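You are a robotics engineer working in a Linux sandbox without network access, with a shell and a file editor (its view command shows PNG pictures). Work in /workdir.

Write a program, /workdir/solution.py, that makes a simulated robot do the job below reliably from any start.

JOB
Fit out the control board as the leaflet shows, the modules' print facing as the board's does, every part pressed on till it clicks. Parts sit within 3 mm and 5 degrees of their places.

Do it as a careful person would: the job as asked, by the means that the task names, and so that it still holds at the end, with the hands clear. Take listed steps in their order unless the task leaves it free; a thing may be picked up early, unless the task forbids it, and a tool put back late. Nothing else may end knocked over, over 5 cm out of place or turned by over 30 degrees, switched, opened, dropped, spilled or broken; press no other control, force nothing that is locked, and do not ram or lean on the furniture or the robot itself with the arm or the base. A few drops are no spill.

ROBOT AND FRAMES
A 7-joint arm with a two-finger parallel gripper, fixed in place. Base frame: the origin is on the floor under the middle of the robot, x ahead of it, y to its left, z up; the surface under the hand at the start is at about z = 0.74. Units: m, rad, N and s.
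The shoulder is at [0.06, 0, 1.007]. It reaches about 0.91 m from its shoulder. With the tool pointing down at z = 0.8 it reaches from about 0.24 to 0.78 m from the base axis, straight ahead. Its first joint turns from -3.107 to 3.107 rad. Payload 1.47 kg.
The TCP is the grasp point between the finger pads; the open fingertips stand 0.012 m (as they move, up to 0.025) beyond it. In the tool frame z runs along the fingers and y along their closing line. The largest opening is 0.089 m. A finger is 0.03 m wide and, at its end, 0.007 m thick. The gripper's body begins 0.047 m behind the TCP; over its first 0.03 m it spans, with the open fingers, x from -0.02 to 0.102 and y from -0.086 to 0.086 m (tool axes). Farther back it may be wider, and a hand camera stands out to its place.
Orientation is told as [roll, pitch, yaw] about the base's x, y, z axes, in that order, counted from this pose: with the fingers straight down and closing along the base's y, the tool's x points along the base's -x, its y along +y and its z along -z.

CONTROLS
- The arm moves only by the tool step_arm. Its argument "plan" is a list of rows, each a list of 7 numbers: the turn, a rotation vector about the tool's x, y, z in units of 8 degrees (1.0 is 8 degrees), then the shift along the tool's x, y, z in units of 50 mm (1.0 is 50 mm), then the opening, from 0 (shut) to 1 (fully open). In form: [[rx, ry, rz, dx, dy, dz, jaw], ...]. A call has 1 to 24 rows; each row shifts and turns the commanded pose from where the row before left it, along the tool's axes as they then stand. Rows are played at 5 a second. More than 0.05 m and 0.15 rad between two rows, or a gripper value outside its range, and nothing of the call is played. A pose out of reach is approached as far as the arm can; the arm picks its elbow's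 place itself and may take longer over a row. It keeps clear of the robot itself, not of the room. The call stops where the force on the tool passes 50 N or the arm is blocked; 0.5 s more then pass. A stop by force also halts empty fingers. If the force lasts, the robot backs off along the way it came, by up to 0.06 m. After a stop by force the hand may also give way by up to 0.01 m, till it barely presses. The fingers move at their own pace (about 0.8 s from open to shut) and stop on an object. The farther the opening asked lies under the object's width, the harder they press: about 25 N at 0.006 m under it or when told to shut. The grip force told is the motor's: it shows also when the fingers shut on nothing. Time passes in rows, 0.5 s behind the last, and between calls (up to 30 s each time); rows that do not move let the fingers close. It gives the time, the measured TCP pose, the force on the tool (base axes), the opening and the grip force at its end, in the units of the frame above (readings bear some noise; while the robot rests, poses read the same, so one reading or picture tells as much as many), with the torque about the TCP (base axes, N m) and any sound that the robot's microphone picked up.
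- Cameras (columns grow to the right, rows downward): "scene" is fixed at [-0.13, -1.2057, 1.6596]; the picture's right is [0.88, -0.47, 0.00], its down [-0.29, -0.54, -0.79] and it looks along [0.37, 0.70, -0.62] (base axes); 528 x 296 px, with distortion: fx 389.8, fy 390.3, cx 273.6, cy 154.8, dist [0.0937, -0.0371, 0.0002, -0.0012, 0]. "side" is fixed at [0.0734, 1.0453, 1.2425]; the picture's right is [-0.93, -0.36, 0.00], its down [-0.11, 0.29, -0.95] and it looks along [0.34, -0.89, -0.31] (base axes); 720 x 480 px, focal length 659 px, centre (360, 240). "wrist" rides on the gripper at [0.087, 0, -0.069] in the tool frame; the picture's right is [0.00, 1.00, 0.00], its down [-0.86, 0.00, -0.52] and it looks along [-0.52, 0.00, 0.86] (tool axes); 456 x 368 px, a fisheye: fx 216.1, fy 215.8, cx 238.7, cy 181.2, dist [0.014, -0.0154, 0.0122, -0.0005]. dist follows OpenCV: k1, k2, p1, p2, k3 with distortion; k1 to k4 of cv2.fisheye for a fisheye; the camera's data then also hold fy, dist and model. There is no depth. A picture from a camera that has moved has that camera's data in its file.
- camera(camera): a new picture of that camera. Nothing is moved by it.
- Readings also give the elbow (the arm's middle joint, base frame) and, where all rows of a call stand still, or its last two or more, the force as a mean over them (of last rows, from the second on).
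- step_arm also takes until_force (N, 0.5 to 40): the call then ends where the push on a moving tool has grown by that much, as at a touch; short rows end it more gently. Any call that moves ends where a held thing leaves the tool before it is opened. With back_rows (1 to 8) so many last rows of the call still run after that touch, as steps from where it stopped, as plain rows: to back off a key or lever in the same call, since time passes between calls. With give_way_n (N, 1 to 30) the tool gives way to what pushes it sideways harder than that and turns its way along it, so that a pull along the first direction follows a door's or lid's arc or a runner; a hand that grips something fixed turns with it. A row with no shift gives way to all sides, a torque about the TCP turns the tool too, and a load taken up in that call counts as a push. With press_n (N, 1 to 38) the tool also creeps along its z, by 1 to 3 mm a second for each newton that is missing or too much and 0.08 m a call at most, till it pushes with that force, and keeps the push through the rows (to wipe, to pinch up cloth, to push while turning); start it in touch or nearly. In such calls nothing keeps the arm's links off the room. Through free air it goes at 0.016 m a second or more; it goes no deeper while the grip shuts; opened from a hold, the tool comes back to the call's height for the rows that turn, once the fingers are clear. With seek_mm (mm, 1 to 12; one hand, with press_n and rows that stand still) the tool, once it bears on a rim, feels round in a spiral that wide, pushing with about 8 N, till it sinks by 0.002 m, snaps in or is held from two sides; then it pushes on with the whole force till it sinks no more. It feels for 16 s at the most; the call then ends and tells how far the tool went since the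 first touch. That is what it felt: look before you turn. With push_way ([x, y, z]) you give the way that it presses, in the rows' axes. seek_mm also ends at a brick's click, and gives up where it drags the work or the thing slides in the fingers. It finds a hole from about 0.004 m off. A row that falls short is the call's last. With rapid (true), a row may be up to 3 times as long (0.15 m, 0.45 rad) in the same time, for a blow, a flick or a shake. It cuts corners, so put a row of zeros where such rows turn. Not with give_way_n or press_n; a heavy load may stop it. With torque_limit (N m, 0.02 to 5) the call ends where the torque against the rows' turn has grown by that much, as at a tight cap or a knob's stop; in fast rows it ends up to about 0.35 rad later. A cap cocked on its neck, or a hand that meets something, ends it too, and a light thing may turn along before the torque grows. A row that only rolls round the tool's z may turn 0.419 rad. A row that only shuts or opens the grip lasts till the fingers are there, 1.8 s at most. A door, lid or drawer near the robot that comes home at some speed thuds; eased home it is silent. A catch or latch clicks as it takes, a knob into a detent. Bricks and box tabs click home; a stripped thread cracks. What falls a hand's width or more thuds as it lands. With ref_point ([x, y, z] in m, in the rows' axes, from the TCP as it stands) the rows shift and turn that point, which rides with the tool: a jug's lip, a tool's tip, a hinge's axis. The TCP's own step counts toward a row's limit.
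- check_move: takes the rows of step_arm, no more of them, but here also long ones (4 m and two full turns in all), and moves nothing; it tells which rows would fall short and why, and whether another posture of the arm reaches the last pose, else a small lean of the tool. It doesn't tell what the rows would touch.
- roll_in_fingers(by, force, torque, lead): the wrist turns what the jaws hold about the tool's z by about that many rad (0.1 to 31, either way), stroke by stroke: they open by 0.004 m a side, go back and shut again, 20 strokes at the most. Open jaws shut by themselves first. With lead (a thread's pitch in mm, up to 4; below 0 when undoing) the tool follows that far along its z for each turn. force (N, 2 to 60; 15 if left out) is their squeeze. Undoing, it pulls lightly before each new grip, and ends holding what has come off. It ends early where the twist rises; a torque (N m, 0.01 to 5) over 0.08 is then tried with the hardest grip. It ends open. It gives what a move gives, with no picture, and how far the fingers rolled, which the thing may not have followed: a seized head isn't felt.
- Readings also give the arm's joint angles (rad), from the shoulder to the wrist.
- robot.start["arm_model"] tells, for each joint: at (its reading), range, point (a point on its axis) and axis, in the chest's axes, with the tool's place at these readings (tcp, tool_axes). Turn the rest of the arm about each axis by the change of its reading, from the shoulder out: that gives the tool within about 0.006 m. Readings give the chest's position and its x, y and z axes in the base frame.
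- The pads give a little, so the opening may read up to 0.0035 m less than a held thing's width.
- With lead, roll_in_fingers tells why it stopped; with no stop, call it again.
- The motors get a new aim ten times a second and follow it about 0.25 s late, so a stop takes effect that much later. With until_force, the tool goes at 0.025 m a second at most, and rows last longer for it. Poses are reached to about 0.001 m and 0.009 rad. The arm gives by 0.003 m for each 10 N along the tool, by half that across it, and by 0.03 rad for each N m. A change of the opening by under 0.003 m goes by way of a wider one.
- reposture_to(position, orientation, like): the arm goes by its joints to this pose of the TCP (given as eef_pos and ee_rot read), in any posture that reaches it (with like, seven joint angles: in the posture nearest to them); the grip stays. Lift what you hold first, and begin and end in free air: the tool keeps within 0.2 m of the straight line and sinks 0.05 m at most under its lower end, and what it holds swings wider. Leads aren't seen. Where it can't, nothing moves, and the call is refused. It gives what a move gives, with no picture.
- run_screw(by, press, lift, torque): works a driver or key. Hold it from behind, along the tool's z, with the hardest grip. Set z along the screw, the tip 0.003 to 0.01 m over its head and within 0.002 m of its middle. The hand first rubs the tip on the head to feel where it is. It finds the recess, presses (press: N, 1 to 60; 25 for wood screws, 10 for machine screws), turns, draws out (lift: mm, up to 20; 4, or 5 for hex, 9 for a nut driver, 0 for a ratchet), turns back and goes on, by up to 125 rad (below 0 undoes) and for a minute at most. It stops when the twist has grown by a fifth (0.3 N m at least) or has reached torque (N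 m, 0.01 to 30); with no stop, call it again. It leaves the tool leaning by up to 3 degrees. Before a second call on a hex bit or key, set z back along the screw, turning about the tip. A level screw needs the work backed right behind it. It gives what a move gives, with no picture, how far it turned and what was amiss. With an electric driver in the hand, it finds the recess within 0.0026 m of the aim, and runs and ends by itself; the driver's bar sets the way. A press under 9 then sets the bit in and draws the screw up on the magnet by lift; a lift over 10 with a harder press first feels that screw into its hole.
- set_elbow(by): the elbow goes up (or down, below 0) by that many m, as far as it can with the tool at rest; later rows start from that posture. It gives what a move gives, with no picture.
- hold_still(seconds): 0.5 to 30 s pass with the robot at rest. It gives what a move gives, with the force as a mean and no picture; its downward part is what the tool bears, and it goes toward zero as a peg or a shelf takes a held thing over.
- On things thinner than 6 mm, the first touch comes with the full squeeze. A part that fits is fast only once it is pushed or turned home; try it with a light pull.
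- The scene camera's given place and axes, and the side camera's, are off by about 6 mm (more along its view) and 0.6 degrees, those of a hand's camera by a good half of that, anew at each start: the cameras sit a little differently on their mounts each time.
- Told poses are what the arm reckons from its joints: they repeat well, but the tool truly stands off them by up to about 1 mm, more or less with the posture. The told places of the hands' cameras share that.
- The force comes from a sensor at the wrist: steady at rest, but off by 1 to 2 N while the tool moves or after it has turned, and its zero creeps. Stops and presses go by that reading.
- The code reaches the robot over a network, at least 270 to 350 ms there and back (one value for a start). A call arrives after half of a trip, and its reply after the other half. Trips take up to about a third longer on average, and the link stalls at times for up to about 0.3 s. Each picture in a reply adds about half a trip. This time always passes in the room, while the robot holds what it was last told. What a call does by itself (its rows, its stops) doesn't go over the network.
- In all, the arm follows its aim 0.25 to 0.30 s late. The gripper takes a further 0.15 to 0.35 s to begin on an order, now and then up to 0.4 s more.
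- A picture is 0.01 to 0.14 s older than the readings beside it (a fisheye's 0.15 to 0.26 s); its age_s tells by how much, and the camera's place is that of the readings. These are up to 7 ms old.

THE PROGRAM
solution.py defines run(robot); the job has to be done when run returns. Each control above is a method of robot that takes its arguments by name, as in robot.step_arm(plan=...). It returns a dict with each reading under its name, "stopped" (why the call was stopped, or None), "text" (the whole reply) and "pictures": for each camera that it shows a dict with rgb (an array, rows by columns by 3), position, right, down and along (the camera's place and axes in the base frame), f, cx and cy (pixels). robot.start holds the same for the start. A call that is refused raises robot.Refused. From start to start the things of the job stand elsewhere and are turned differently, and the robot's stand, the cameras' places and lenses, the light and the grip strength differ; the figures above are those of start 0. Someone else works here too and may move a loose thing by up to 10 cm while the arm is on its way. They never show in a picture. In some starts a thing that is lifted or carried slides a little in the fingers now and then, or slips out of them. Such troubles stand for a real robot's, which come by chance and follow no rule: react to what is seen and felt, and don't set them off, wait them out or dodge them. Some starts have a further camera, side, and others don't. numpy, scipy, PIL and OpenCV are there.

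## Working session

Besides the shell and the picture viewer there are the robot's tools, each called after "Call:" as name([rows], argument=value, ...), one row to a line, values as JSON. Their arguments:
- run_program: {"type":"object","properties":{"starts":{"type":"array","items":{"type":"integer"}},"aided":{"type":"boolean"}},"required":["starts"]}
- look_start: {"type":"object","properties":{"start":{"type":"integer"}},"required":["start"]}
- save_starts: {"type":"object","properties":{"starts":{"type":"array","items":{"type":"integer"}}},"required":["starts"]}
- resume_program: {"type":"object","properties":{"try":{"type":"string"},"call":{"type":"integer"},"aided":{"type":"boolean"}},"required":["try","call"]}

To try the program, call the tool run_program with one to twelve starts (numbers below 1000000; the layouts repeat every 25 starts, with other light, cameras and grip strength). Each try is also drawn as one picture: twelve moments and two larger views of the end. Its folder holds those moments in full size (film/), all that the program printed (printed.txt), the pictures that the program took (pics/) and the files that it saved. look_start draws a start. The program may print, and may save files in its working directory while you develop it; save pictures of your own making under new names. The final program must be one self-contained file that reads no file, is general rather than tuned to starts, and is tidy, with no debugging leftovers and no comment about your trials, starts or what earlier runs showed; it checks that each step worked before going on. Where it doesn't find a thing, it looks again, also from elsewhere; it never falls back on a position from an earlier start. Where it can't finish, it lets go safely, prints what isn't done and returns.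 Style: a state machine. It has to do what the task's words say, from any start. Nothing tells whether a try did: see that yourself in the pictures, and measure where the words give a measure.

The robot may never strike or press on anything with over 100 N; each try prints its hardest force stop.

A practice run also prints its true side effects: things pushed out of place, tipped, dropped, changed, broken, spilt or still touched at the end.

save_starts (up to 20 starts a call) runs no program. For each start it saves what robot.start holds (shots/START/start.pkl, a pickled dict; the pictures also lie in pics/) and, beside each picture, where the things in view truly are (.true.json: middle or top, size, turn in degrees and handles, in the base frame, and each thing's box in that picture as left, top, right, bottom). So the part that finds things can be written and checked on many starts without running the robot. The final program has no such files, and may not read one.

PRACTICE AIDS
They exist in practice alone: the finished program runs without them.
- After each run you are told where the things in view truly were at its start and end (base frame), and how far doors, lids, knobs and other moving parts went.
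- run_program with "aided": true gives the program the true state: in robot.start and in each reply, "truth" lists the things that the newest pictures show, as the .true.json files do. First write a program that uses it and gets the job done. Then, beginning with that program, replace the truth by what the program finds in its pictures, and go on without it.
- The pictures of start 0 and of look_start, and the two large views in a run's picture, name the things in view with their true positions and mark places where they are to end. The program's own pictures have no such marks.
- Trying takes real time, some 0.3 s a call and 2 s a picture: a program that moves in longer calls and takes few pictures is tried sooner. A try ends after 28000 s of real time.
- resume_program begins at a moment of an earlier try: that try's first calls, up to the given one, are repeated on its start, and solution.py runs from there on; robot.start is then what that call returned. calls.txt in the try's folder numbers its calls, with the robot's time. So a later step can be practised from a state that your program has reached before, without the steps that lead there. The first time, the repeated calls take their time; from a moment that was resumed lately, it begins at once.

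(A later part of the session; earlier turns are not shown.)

```bash
cd /workdir; mkdir -p dev; cat > dev/geo.py <<'EOF'
import numpy as np, cv2, json, pickle
from scipy.spatial.transform import Rotation as Rot
class Cam:
    def __init__(s,d):
        s.p=np.array(d['position'],float); s.R=np.array([d['right'],d['down'],d['along']],float).T
        s.f=d['f']; s.fy=d.get('fy',d['f']); s.cx=d['cx']; s.cy=d['cy']
        s.dist=np.array(d.get('dist',[0,0,0,0,0]),float); s.model=d.get('model','radial'); s.rgb=d.get('rgb')
        s.K=np.array([[s.f,0,s.cx],[0,s.fy,s.cy],[0,0,1]])
    def proj(s,P):
        P=np.asarray(P,float); Q=(P-s.p)@s.R
        if s.model=='fisheye':
            r=np.hypot(Q[...,0],Q[...,1]); th=np.arctan2(r,Q[...,2]); k=s.dist; t2=th*th
            g=th*(1+t2*(k[0]+t2*(k[1]+t2*(k[2]+t2*k[3]))))/np.maximum(r,1e-12)
            x,y=Q[...,0]*g,Q[...,1]*g
        else:
            a,b=Q[...,0]/Q[...,2],Q[...,1]/Q[...,2]; k=s.dist; r2=a*a+b*b
            g=1+r2*(k[0]+r2*(k[1]+r2*k[4]))
            x=a*g+2*k[2]*a*b+k[3]*(r2+2*a*a); y=b*g+k[2]*(r2+2*b*b)+2*k[3]*a*b
        return np.stack([s.f*x+s.cx,s.fy*y+s.cy],-1)
    def ray(s,uv):
        uv=np.asarray(uv,float); sh=uv.shape[:-1]; uv=uv.reshape(-1,2)
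        if s.model=='fisheye':
            x=(uv[:,0]-s.cx)/s.f; y=(uv[:,1]-s.cy)/s.fy; td=np.hypot(x,y); th=td.copy(); k=s.dist
            for _ in range(8):
                t2=th*th; th=td/(1+t2*(k[0]+t2*(k[1]+t2*(k[2]+t2*k[3]))))
            g=np.sin(th)/np.maximum(td,1e-12); d=np.stack([x*g,y*g,np.cos(th)],-1)
        else:
            n=cv2.undistortPoints(uv[:,None],s.K,s.dist)[:,0]; d=np.c_[n,np.ones(len(n))]; d/=np.linalg.norm(d,axis=1)[:,None]
        return (d@s.R.T).reshape(sh+(3,))
    def hit(s,uv,z):
        d=s.ray(uv); return s.p+d*((z-s.p[2])/d[...,2])[...,None]
def load(base):
    d=json.load(open(base+'.json')); d['rgb']=cv2.imread(base+'.png')[...,::-1].copy(); return Cam(d)
def tri(cs,uvs):
    A=np.zeros((3,3)); b=np.zeros(3)
    for c,uv in zip(cs,uvs):
        d=c.ray(uv); M=np.eye(3)-np.outer(d,d); A+=M; b+=M@c.p
    return np.linalg.solve(A,b)
def rect(c,o,ex,ey,w,h,res):
    u=(np.arange(int(w/res))+.5)*res; v=(np.arange(int(h/res))+.5)*res
    P=np.asarray(o)+u[None,:,None]*np.asarray(ex)+v[:,None,None]*np.asarray(ey)
    m=c.proj(P).astype(np.float32)
    return cv2.remap(c.rgb,m[...,0],m[...,1],cv2.INTER_CUBIC)
def save(n,rgb): cv2.imwrite('/workdir/v/'+n+'.png',np.clip(rgb,0,255).astype(np.uint8)[...,::-1])
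def grid(ims,n):
    h=max(i.shape[0] for i in ims); w=max(i.shape[1] for i in ims)
    out=np.zeros((h*((len(ims)+n-1)//n),w*n,3),np.uint8)
    for k,i in enumerate(ims): out[k//n*h:k//n*h+i.shape[0],k%n*w:k%n*w+i.shape[1]]=np.clip(i,0,255)
    return out
def truth(s):
    T={}
    for c in ('scene','side','wrist'):
        for t in json.load(open(f'/workdir/shots/{s}/pics/000_{c}.true.json'))['things']: T[(t['name'],tuple(t['centre']))]=t
    return list(T.values())
EOF
cd dev; python3 -c "
from geo import *
for s in range(25):
    print(s,sorted([(round(float(np.hypot(t['centre'][0]-.06,t['centre'][1])),2),t['name']) for t in truth(s) if np.hypot(t['centre'][0]-.06,t['centre'][1])>.69]), round(min(np.hypot(t['centre'][0]-.06,t['centre'][1]) for t in truth(s)),2))
S=load('../shots/0/pics/000_side');W=load('../shots/0/pics/000_wrist');C=load('../shots/0/pics/000_scene')
print(S.hit([253,291],.74),W.hit([179,230],.74),W.hit([57,218],.74))
print(tri([S,C],[[183,156],[347,56]]),tri([S,C],[[289,127],[413,84]]))
ims=[]
for s in range(12):
    c=load(f'../shots/{s}/pics/000_scene')
    im=rect(c,[1.1,1.0,.74],[0,-1,0],[-1,0,0],2.0,1.4,.0035)
    for t in truth(s):
        cv2.circle(im,(int((1-t['centre'][1])/.0035),int((1.1-t['centre'][0])/.0035)),2,(255,0,255),-1)
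    cv2.circle(im,(int(1/.0035),int(1.04/.0035)),int(.71/.0035),(255,255,0))
    ims.append(im)
save('a',grid(ims,3))
"
```

```text
0 [(0.7, 'terminal plug'), (0.73, 'output module'), (0.79, 'terminal block')] 0.25
1 [(0.69, 'terminal plug'), (0.71, 'logic controller'), (0.73, 'power supply'), (0.8, 'circuit breaker')] 0.32
2 [(0.71, 'logic controller'), (0.71, 'relay base'), (0.81, 'terminal block'), (0.82, 'power supply')] 0.34
3 [(0.71, 'logic controller'), (0.82, 'terminal block')] 0.25
4 [(0.69, 'button board'), (0.73, 'input module'), (0.74, 'terminal block'), (0.75, 'power supply'), (0.83, 'circuit breaker')] 0.35
5 [(0.73, 'output module'), (0.81, 'input module'), (0.84, 'power supply'), (0.84, 'terminal block')] 0.26
6 [(0.7, 'fuse base'), (0.71, 'power supply'), (0.72, 'terminal plug'), (0.73, 'logic controller'), (0.78, 'memory module'), (0.79, 'input module')] 0.4
7 [(0.71, 'relay'), (0.75, 'fuse base'), (0.75, 'logic controller'), (0.78, 'terminal plug')] 0.31
8 [(0.7, 'button board'), (0.77, 'fuse base'), (0.77, 'relay'), (0.79, 'input module'), (0.85, 'power supply')] 0.4
9 [(0.78, 'output module'), (0.79, 'relay base')] 0.29
10 [(0.77, 'relay base'), (0.8, 'relay')] 0.26
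11 [(0.7, 'output module'), (0.7, 'terminal plug'), (0.72, 'logic controller'), (0.85, 'button board')] 0.35
12 [(0.84, 'relay')] 0.32
13 [(0.72, 'relay base'), (0.73, 'button board'), (0.74, 'output module'), (0.79, 'power supply')] 0.35
14 [(0.72, 'memory module'), (0.75, 'input module'), (0.77, 'fuse base')] 0.36
15 [(0.73, 'terminal plug'), (0.76, 'terminal block'), (0.78, 'power supply')] 0.31
16 [(0.76, 'circuit breaker')] 0.26
17 [(0.69, 'input module')] 0.27
18 [(0.69, 'terminal plug'), (0.73, 'terminal plug'), (0.76, 'input module'), (0.76, 'relay base'), (0.78, 'power supply'), (0.84, 'button board')] 0.35
19 [(0.71, 'terminal block'), (0.73, 'memory module'), (0.76, 'logic controller'), (0.78, 'power supply'), (0.82, 'input module')] 0.37
20 [(0.75, 'memory module'), (0.76, 'output module'), (0.86, 'logic controller')] 0.35
21 [(0.76, 'fuse base')] 0.31
22 [(0.7, 'power supply'), (0.7, 'relay'), (0.74, 'logic controller'), (0.77, 'terminal block'), (0.8, 'input module')] 0.29
23 [(0.71, 'power supply'), (0.71, 'relay base'), (0.71, 'terminal plug'), (0.73, 'terminal block'), (0.82, 'input module')] 0.27
24 [(0.81, 'relay base')] 0.23
[ 0.70734101 -0.01281056  0.74      ] [ 0.70491354 -0.01136638  0.74      ] [ 0.69784081 -0.45877068  0.74      ]
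[ 0.84240996 -0.01111135  0.9969367 ] [ 0.81678536 -0.38668088  1.02459955]
```

View /workdir/v/a.png

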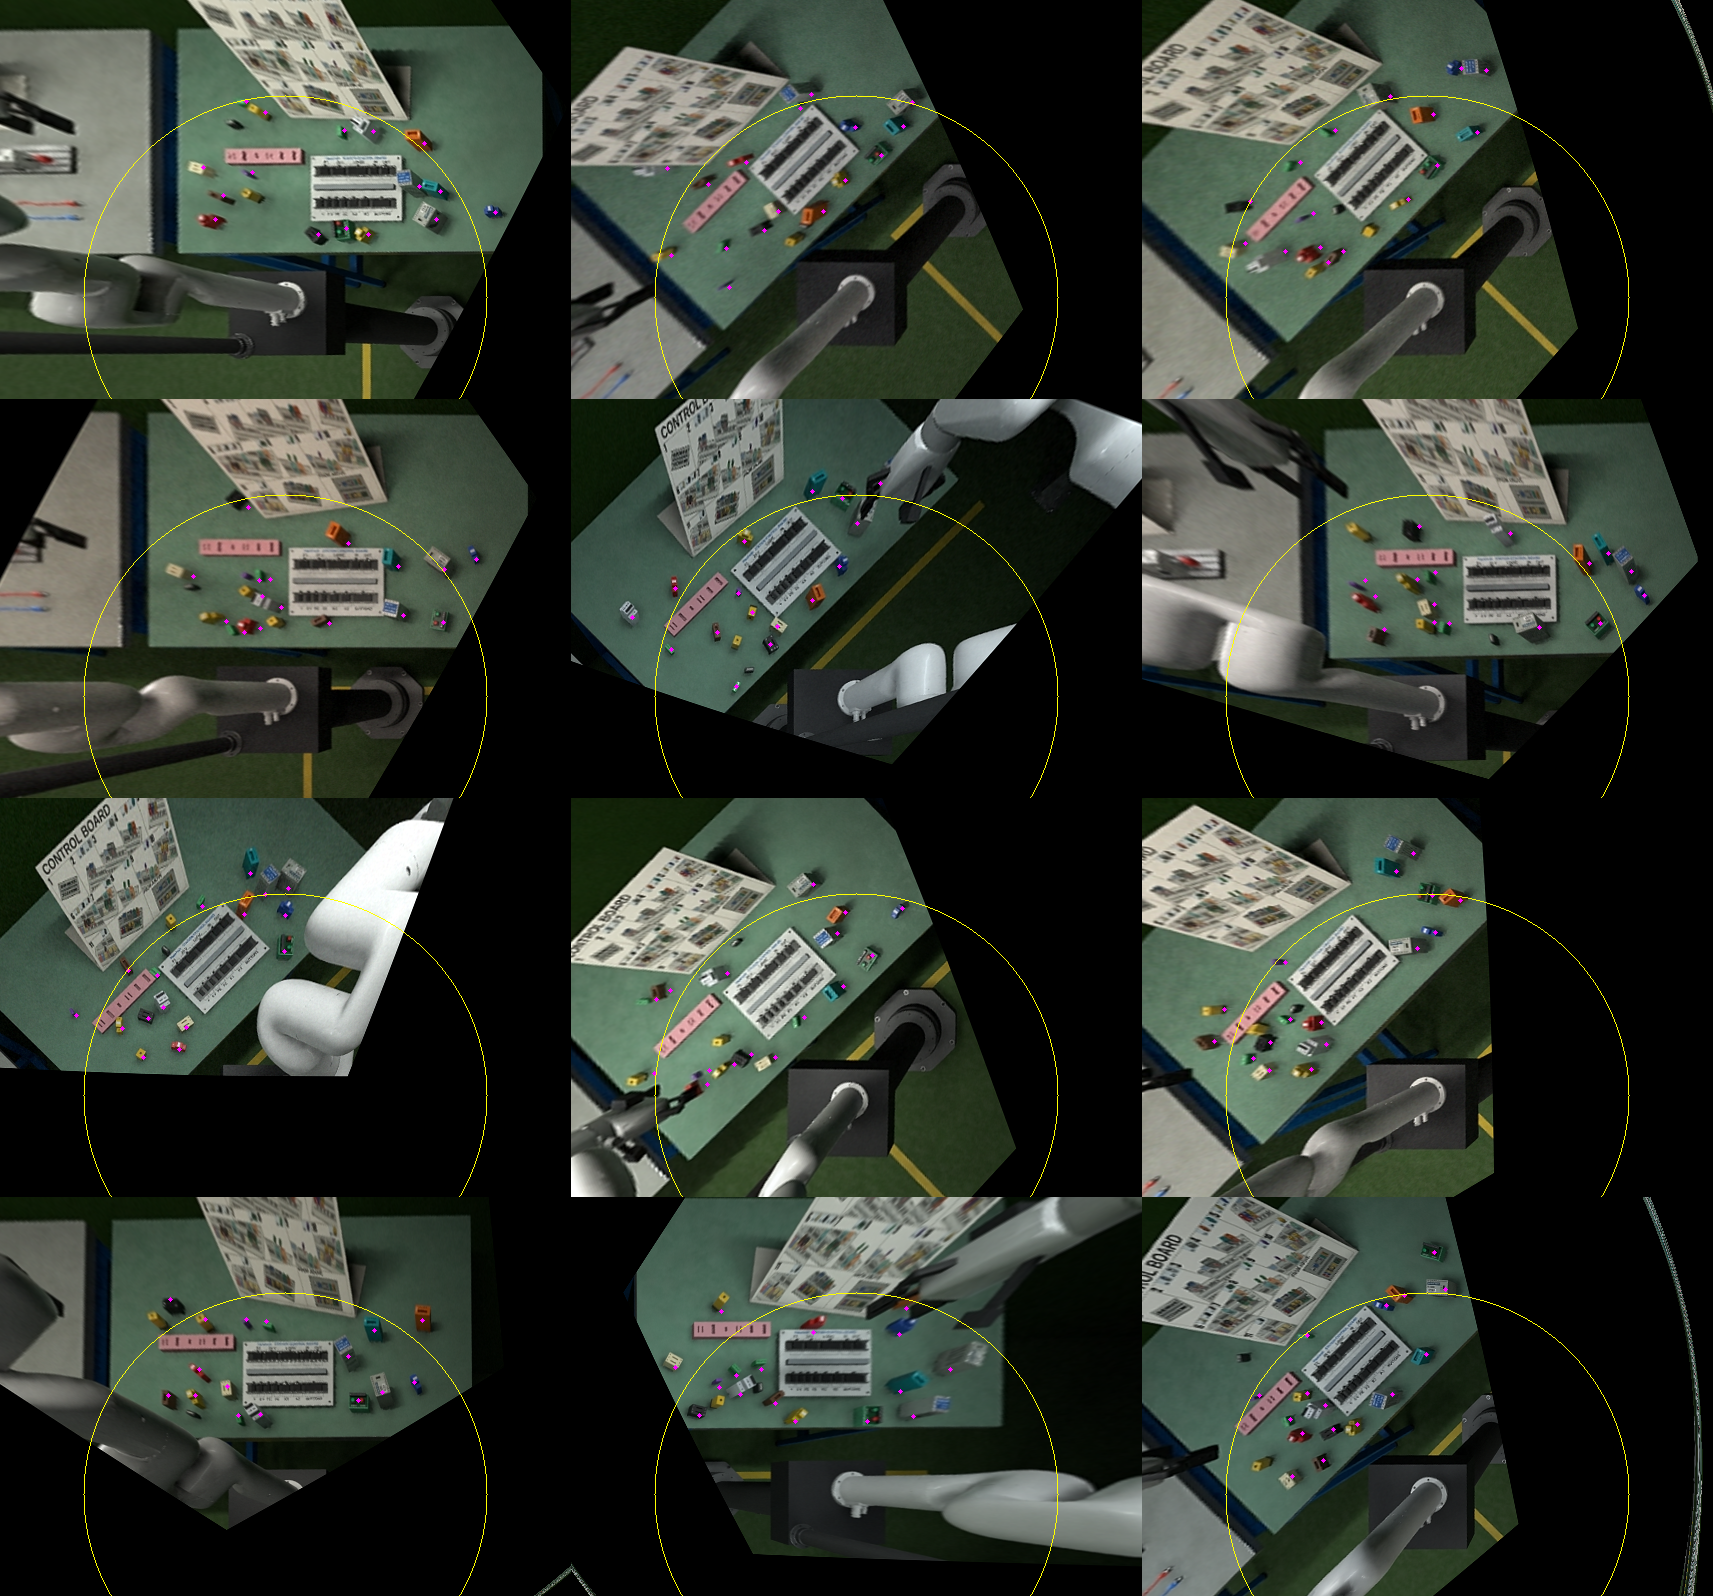

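```bash
cd /workdir; cat > dev/exbase.py <<'EOF'
import numpy as np, time, pickle
from scipy.spatial.transform import Rotation as Rot
R0=np.diag([-1.,1,-1])
CAMP=np.array([0.087,0,-0.069]); CAMR=np.array([[0,1,0],[-0.8556,0,-0.5175],[-0.5175,0,0.8556]]).T
def ori(yaw=0,pitch=0,roll=0): return Rot.from_euler('xyz',[roll,pitch,yaw],degrees=True).as_matrix()@R0
class A:
    def __init__(s,robot):
        s.r=robot; s.take(robot.start); s.jaw=min(1,robot.start['width']/0.0888)
    def take(s,o):
        s.o=o; s.p=np.array(o['eef_pos']); s.R=Rot.from_euler('xyz',o['ee_rot']).as_matrix()@R0; return o
    def rows(s,ways,step=0.045):
        p,R=s.p,s.R; rows=[]
        for q,Q in ways:
            Q=R if Q is None else Q; q=np.array(q,float)
            w=Rot.from_matrix(R.T@Q).as_rotvec()
            n=max(1,int(np.ceil(max(np.linalg.norm(q-p)/step,np.linalg.norm(w)/0.135))))
            d=(q-p)/n
            for i in range(n):
                rows.append([*(w/n/np.radians(8)),*(R.T@d/0.05),s.jaw]); R=R@Rot.from_rotvec(w/n).as_matrix()
            p=q
        return [[float(x) for x in r] for r in rows]
    def go(s,*ways,step=0.045,still=0,show=True,**k):
        rows=s.rows(ways,step)+[[0,0,0,0,0,0,s.jaw]]*still
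        for i in range(0,len(rows),24):
            t=time.time(); o=s.take(s.r.step_arm(plan=rows[i:i+24],**k))
            if o['stopped']: break
        if show: print('go',np.round(ways[-1][0],4),'err',np.round((s.p-ways[-1][0])*1000,1),'F',o['force'],'w',o['width'],o['stopped'],list(o['pictures']),round(time.time()-t,2),o['clock'])
        return o
    def view(s,at,dist,R):
        C=R@CAMR; c=np.array(at)-C[:,2]*dist
        return c-R@CAMP,R
EOF
cat dev/exbase.py > solution.py; cat >> solution.py <<'EOF'
def run(robot):
    a=A(robot)
    print([m for m in dir(robot) if not m.startswith('_')])
    print(robot.start.get('truth'))
    o=a.go(([0.45,-0.22,1.0],ori()),still=2)
    print(o['text']); print({k:v for k,v in o.items() if k not in('pictures','text','truth')})
    t=time.time(); o=robot.camera(camera='wrist'); print(o['text'],list(o),time.time()-t)
    R=ori(0,-28)
    for h in (0.25,0.15):
        for y in (-0.10,-0.22,-0.34):
            at=np.array([0.705+h*0.47,y,0.74+h*0.88])
            a.go(a.view(at,0.2,R),still=2)
            robot.camera(camera='wrist')
    R=ori(0,-15)
    for y in (-0.34,-0.22,-0.10):
        h=0.07; at=np.array([0.705+h*0.47,y,0.74+h*0.88])
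        a.go(a.view(at,0.2,R),still=2)
        robot.camera(camera='wrist')
    a.go(([0.5,-0.22,0.95],ori(0,20)))
    for x in (0.53,0.39):
      for y in (-0.15,-0.23,-0.31):
        a.go(a.view([x,y,0.75],0.2,ori(0,25)),still=2)
        robot.camera(camera='wrist')
    print(robot.check_move(plan=[[0,0,0,-10,0,0,1]]))
EOF
```

```text
(no output)
```

Call:
run_program(starts=[0], aided=true)

```text
start 0: the program ran to its end; ended at 41 s after 34 calls; force stops 0; side effects: none; picture: runs/004_start0/film.png
truly, at the start (base frame, m): circuit breaker middle [0.639, -0.307, 0.775], turned -122.0 degrees; power supply middle [0.446, -0.469, 0.776], turned 97.0 degrees; logic controller middle [0.331, -0.526, 0.771], turned 148.0 degrees; input module middle [0.429, -0.543, 0.769], turned 165.0 degrees; output module middle [0.598, -0.486, 0.769], turned 2.0 degrees; terminal block middle [0.333, 0.246, 0.762], turned 33.0 degrees; terminal block middle [0.358, -0.733, 0.762], turned 8.0 degrees; terminal block middle [0.281, -0.29, 0.762], turned 54.0 degrees; fuse base middle [0.417, 0.217, 0.756], turned -23.0 degrees; relay base middle [0.281, -0.113, 0.754], turned -47.0 degrees; relay base middle [0.515, 0.287, 0.754], turned 163.0 degrees; button board middle [0.299, -0.213, 0.76], turned 7.0 degrees; terminal plug middle [0.746, 0.137, 0.752], turned 173.0 degrees; terminal plug middle [0.642, -0.205, 0.752], turned -86.0 degrees; memory module middle [0.496, 0.117, 0.755], turned 135.0 degrees; relay middle [0.708, 0.072, 0.76], turned 154.0 degrees
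truly, at the end (base frame, m): circuit breaker middle [0.639, -0.307, 0.775], turned -122.0 degrees; power supply middle [0.446, -0.469, 0.776], turned 97.0 degrees; logic controller middle [0.331, -0.526, 0.771], turned 148.0 degrees; input module middle [0.429, -0.543, 0.769], turned 165.0 degrees; output module middle [0.598, -0.486, 0.769], turned 2.0 degrees; terminal block middle [0.333, 0.246, 0.762], turned 33.0 degrees; terminal block middle [0.358, -0.733, 0.762], turned 8.0 degrees; terminal block middle [0.281, -0.29, 0.762], turned 54.0 degrees; fuse base middle [0.417, 0.217, 0.756], turned -23.0 degrees; relay base middle [0.281, -0.113, 0.754], turned -47.0 degrees; relay base middle [0.515, 0.287, 0.754], turned 163.0 degrees; button board middle [0.299, -0.213, 0.76], turned 7.0 degrees; terminal plug middle [0.746, 0.137, 0.752], turned 173.0 degrees; terminal plug middle [0.642, -0.205, 0.752], turned -86.0 degrees; memory module middle [0.496, 0.117, 0.755], turned 135.0 degrees; relay middle [0.708, 0.072, 0.76], turned 154.0 degrees
s the last pose from here)', 'would fall short': 'row 1 (row 1: joint 7 at its end (1 is at the shoulder); short by 0.397 m and 0.0 rad; no clear posture reaches the last pose from here)', 'truth': [{'name': 'circuit breaker', 'centre': [0.639, -0.307, 0.775], 'size': [0.036, 0.05, 0.07], 'yaw': -122.0, 'tilt': 0, 'foot_top_z': [0.74, 0.809]}, {'name': 'power supply', 'centre': [0.446, -0.469, 0.776], 'size': [0.046, 0.05, 0.072], 'yaw': 97.0, 'tilt': 0, 'foot_top_z': [0.74, 0.811]}, {'name': 'logic controller', 'centre': [0.331, -0.526, 0.771], 'size': [0.07, 0.05, 0.062], 'yaw': 148.0, 'tilt': 0, 'foot_top_z': [0.74, 0.801]}, {'name': 'input module', 'centre': [0.429, -0.543, 0.769], 'size': [0.03, 0.05, 0.057], 'yaw':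 165.0, 'tilt': 0, 'foot_top_z': [0.74, 0.797]}, {'name': 'output module', 'centre': [0.598, -0.486, 0.769], 'size': [0.03, 0.05, 0.057], 'yaw': 2.0, 'tilt': 0, 'foot_top_z': [0.74, 0.797]}, {'name': 'terminal block', 'centre': [0.333, 0.246, 0.762], 'size': [0.018, 0.05, 0.044], 'yaw': 33.0, 'tilt': 0, 'foot_top_z': [0.74, 0.783]}, {'name': 'terminal block', 'centre': [0.358, -0.733, 0.762], 'size': [0.018, 0.05, 0.044], 'yaw': 8.0, 'tilt': 0, 'foot_top_z': [0.74, 0.783]}, {'name': 'terminal block', 'centre': [0.281, -0.29, 0.762], 'size': [0.018, 0.05, 0.044], 'yaw': 54.0, 'tilt': 0, 'foot_top_z': [0.74, 0.783]}, {'name': 'fuse base', 'centre': [0.417, 0.217, 0.756], 'size': [0.02, 0.05, 0.032], 'yaw': -23.0, 'tilt': 0, 'foot_top_z': [0.74, 0.771]}, {'name': 'relay base', 'centre': [0.281, -0.113, 0.754], 'size': [0.032, 0.05, 0.027], 'yaw': -47.0, 'tilt': 0, 'foot_top_z': [0.74, 0.767]}, {'name': 'relay base', 'centre': [0.515, 0.287, 0.754], 'size': [0.032, 0.05, 0.027], 'yaw': 163.0, 'tilt': 0, 'foot_top_z': [0.74, 0.767]}, {'name': 'button board', 'centre': [0.299, -0.213, 0.76], 'size': [0.066, 0.05, 0.04], 'yaw': 7.0, 'tilt': 0, 'foot_top_z': [0.74, 0.78]}, {'name': 'terminal plug', 'centre': [0.746, 0.137, 0.752], 'size': [0.014, 0.035, 0.025], 'yaw': 173.0, 'tilt': 0, 'foot_top_z': [0.74, 0.765]}, {'name': 'terminal plug', 'centre': [0.642, -0.205, 0.752], 'size': [0.014, 0.035, 0.025], 'yaw': -86.0, 'tilt': 0, 'foot_top_z': [0.74, 0.765]}, {'name': 'memory module', 'centre': [0.496, 0.117, 0.755], 'size': [0.01, 0.02, 0.031], 'yaw': 135.0, 'tilt': 0, 'foot_top_z': [0.74, 0.771]}, {'name': 'relay', 'centre': [0.708, 0.072, 0.76], 'size': [0.024, 0.03, 0.041], 'yaw': 154.0, 'tilt': 0, 'foot_top_z': [0.74, 0.781]}], 'pictures': {}}
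```

```bash
cd /workdir/runs/004_start0; cut -c1-600 printed.txt; ls . pics film; head -20 calls.txt | cut -c1-300
```

```text
['Refused', 'start']
[{'name': 'circuit breaker', 'centre': [0.639, -0.307, 0.775], 'size': [0.036, 0.05, 0.07], 'yaw': -122.0, 'tilt': 0, 'foot_top_z': [0.74, 0.809]}, {'name': 'power supply', 'centre': [0.446, -0.469, 0.776], 'size': [0.046, 0.05, 0.072], 'yaw': 97.0, 'tilt': 0, 'foot_top_z': [0.74, 0.811]}, {'name': 'logic controller', 'centre': [0.331, -0.526, 0.771], 'size': [0.07, 0.05, 0.062], 'yaw': 148.0, 'tilt': 0, 'foot_top_z': [0.74, 0.801]}, {'name': 'input module', 'centre': [0.429, -0.543, 0.769], 'size': [0.03, 0.05, 0.057], 'yaw': 165.0, 'tilt': 0, 'foot_top_z': [0.74, 0.797]}, {'name': 'output mo
go [ 0.45 -0.22  1.  ] err [ 0.1 -0.4  0.2] F [0.0, 0.1, 0.0] w 0.0888 None [] 1.54 2.9
clock: 2.9
eef_pos: [0.4501, -0.2204, 1.0002]
ee_rot: [0.0, 0.0, -0.002]
force: [0.0, 0.1, 0.0]
mean force: [0.14, -0.81, 0.01]
wrist_torque: [-0.02, 0.0, -0.01]
width: 0.0888
grasp_force: 0.0
joint angles: [1.206, -0.915, -1.246, 1.977, -0.85, 1.562, -2.99]
elbow: [0.027, -0.2249, 1.1991]
joints allow a turn about the tool's z of: [6.283, -0.175]
chest position: [0.0001, 0.0, 1.007]
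chest axes: [[1.0, 0.0, 0.0], [0.0, 1.0, 0.0], [0.0, 0.0, 1.0]]
{'stopped': None, 'clock': 2.9, 'eef_pos': [0.4501, -0.2204, 1.0002], 'ee_rot': [0.0, 0.0, -0.002], 'force': [0.0, 0.1, 0.0], 'mean force': [0.14, -0.81, 0.01], 'wrist_torque': [-0.02, 0.0, -0.01], 'width': 0.0888, 'grasp_force': 0.0, 'joint angles': [1.206, -0.915, -1.246, 1.977, -0.85, 1.562, -2.99], 'elbow': [0.027, -0.2249, 1.1991], "joints allow a turn about the tool's z of": [6.283, -0.175], 'chest position': [0.0001, 0.0, 1.007], 'chest axes': [[1.0, 0.0, 0.0], [0.0, 1.0, 0.0], [0.0, 0.0, 1.0]]}
taken ['stopped', 'text', 'taken', 'truth', 'pictures'] 1.220012903213501
go [ 0.76   -0.1     1.0424] err [-0.2  1.1  0.4] F [0.3, 0.0, -0.2] w 0.0888 None [] 1.52 6.3
go [ 0.76   -0.22    1.0424] err [ 0.5 -0.6 -0.3] F [0.2, 0.1, -0.2] w 0.0888 None [] 1.16 8.7
go [ 0.76   -0.34    1.0424] err [ 0.4 90.5 -1. ] F [0.4, 0.2, -0.5] w 0.0888 None [] 0.9 10.5
go [ 0.713  -0.1     0.9544] err [ 0.4 -1.  -0.3] F [0.3, 0.1, -0.2] w 0.0888 None [] 1.11 13.1
go [ 0.713  -0.22    0.9544] err [-0.8  0.2 -0.1] F [0.2, -0.1, -0.2] w 0.0888 None [] 0.89 15.4
go [ 0.713  -0.34    0.9544] err [ 0.3 32.9 -0. ] F [0.4, -0.3, -0.3] w 0.0888 None [] 0.81 17.5
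go [ 0.6955 -0.34    0.896 ] err [17.7 33.1 57.4] F [0.4, 0.0, -0.3] w 0.0888 None [] 0.66 19.0
go [ 0.6955 -0.22    0.896 ] err [-0.6 -0.5  0.2] F [0.3, -0.3, -0.2] w 0.0888 None [] 0.92 21.4
go [ 0.6955 -0.1     0.896 ] err [-0.5  0.9 -0.8] F [0.4, 0.0, -0.2] w 0.0888 None [] 0.92 23.8
go [ 0.5  -0.22  0.95] err [ 1.1 -0.7 -0.5] F [0.0, -0.1, -0.1] w 0.0888 None [] 1.56 26.7
go [ 0.5582 -0.15    0.8495] err [-0.2 -0.4 -0.2] F [0.1, 0.1, 0.1] w 0.0888 None [] 1.07 28.8
go [ 0.5582 -0.23    0.8495] err [-0.7  0.   0.5] F [0.2, -0.1, 0.1] w 0.0888 None [] 1.23 30.9
go [ 0.5582 -0.31    0.8495] err [-0.9 34.9 -0.5] F [0.3, -0.3, -0.1] w 0.0888 None [] 0.84 32.8
go [ 0.4182 -0.15    0.8495] err [-0.2  0.2 -0. ] F [0.2, -0.1, -0.1] w 0.0888 None [] 1.14 35.6
go [ 0.4182 -0.23    0.8495] err [1.1 0.  0.2] F [0.1, -0.1, -0.1] w 0.0888 None [] 1.33 37.8
go [ 0.4182 -0.31    0.8495] err [-1.1  0.1 -0.2] F [0.4, 0.0, 0.1] w 0.0888 None [] 0.89 40.0
{'stopped': None, 'text': 'would fall short: row 1 (row 1: joint 7 at its end (1 is at the shoulder); short by 0.397 m and 0.0 rad; no clear posture reaches the last pose from here)', 'would fall short': 'row 1 (row 1: joint 7 at its end (1 is at the shoulder); short by 0.397 m and 0.0 rad; no clear posture reaches the last pose from here)', 'truth': [{'name': 'circuit breaker', 'centre': [0.639, -0.307, 0.775], 'size': [0.036, 0.05, 0.07], 'yaw': -122.0, 'tilt': 0, 'foot_top_z': [0.74, 0.809]}, {'name': 'power supply', 'centre': [0.446, -0.469, 0.776], 'size': [0.046, 0.05, 0.072], 'yaw': 97.
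.:
calls.txt
film
film.png
pics
printed.txt
solution.py

film:
00_0s.png
01_6s.png
02_6s.png
03_13s.png
04_19s.png
05_19s.png
06_24s.png
07_24s.png
08_31s.png
09_36s.png
10_36s.png
11_41s.png

pics:
000_scene.json
000_scene.png
000_side.json
000_side.png
000_wrist.json
000_wrist.png
002_wrist.json
002_wrist.png
005_wrist.json
005_wrist.png
007_wrist.json
007_wrist.png
009_wrist.json
009_wrist.png
012_wrist.json
012_wrist.png
014_wrist.json
014_wrist.png
016_wrist.json
016_wrist.png
019_wrist.json
019_wrist.png
021_wrist.json
021_wrist.png
023_wrist.json
023_wrist.png
027_wrist.json
027_wrist.png
030_wrist.json
030_wrist.png
032_wrist.json
032_wrist.png
034_wrist.json
034_wrist.png
037_wrist.json
037_wrist.png
039_wrist.json
039_wrist.png
1 2.9 s step_arm
2 3.3 s camera
3 6.3 s step_arm
4 6.7 s camera
5 8.7 s step_arm
6 9.0 s camera
7 10.5 s step_arm
8 10.8 s camera
9 13.1 s step_arm
10 13.4 s camera
11 15.4 s step_arm
12 15.7 s camera
13 17.5 s step_arm
14 17.8 s camera
15 19.0 s step_arm
16 19.4 s camera
17 21.4 s step_arm
18 21.8 s camera
19 23.8 s step_arm
20 24.1 s camera
```

View /workdir/runs/004_start0/film.png

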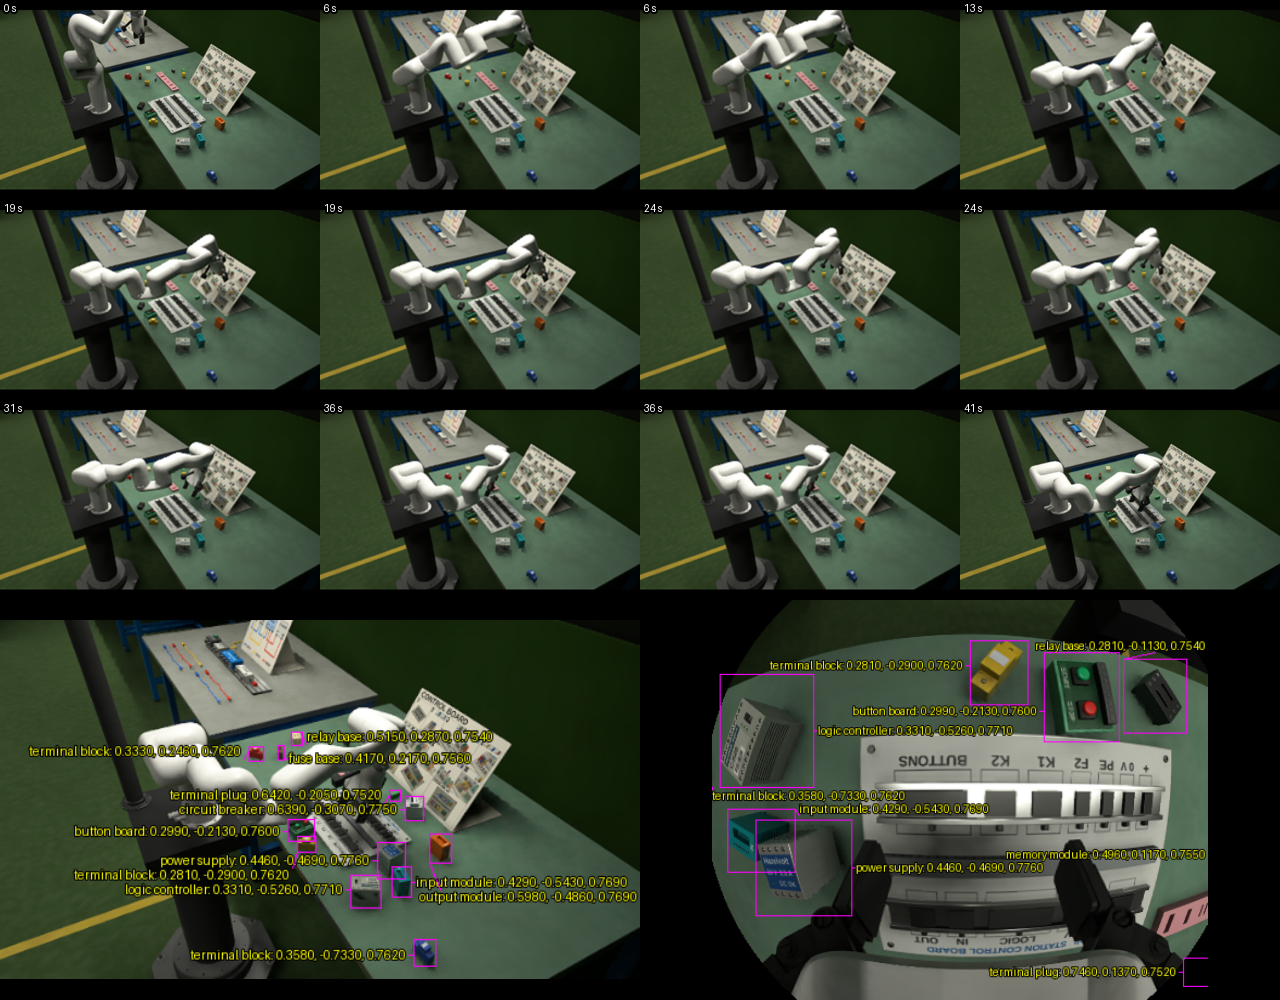

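```bash
cd /workdir/dev; python3 -c "
from geo import *
import glob
fs=sorted(glob.glob('../runs/004_start0/pics/*wrist.png'))
cs=[load(f[:-4]) for f in fs]
save('a',grid([cv2.resize(c.rgb[::-1,::-1],None,fx=1.4,fy=1.4,interpolation=cv2.INTER_CUBIC) for c in cs[2:11]],3))
save('b',grid([cv2.resize(c.rgb[::-1,::-1],None,fx=1.4,fy=1.4,interpolation=cv2.INTER_CUBIC) for c in cs[11:]],3))
"
```

```text
(no output)
```

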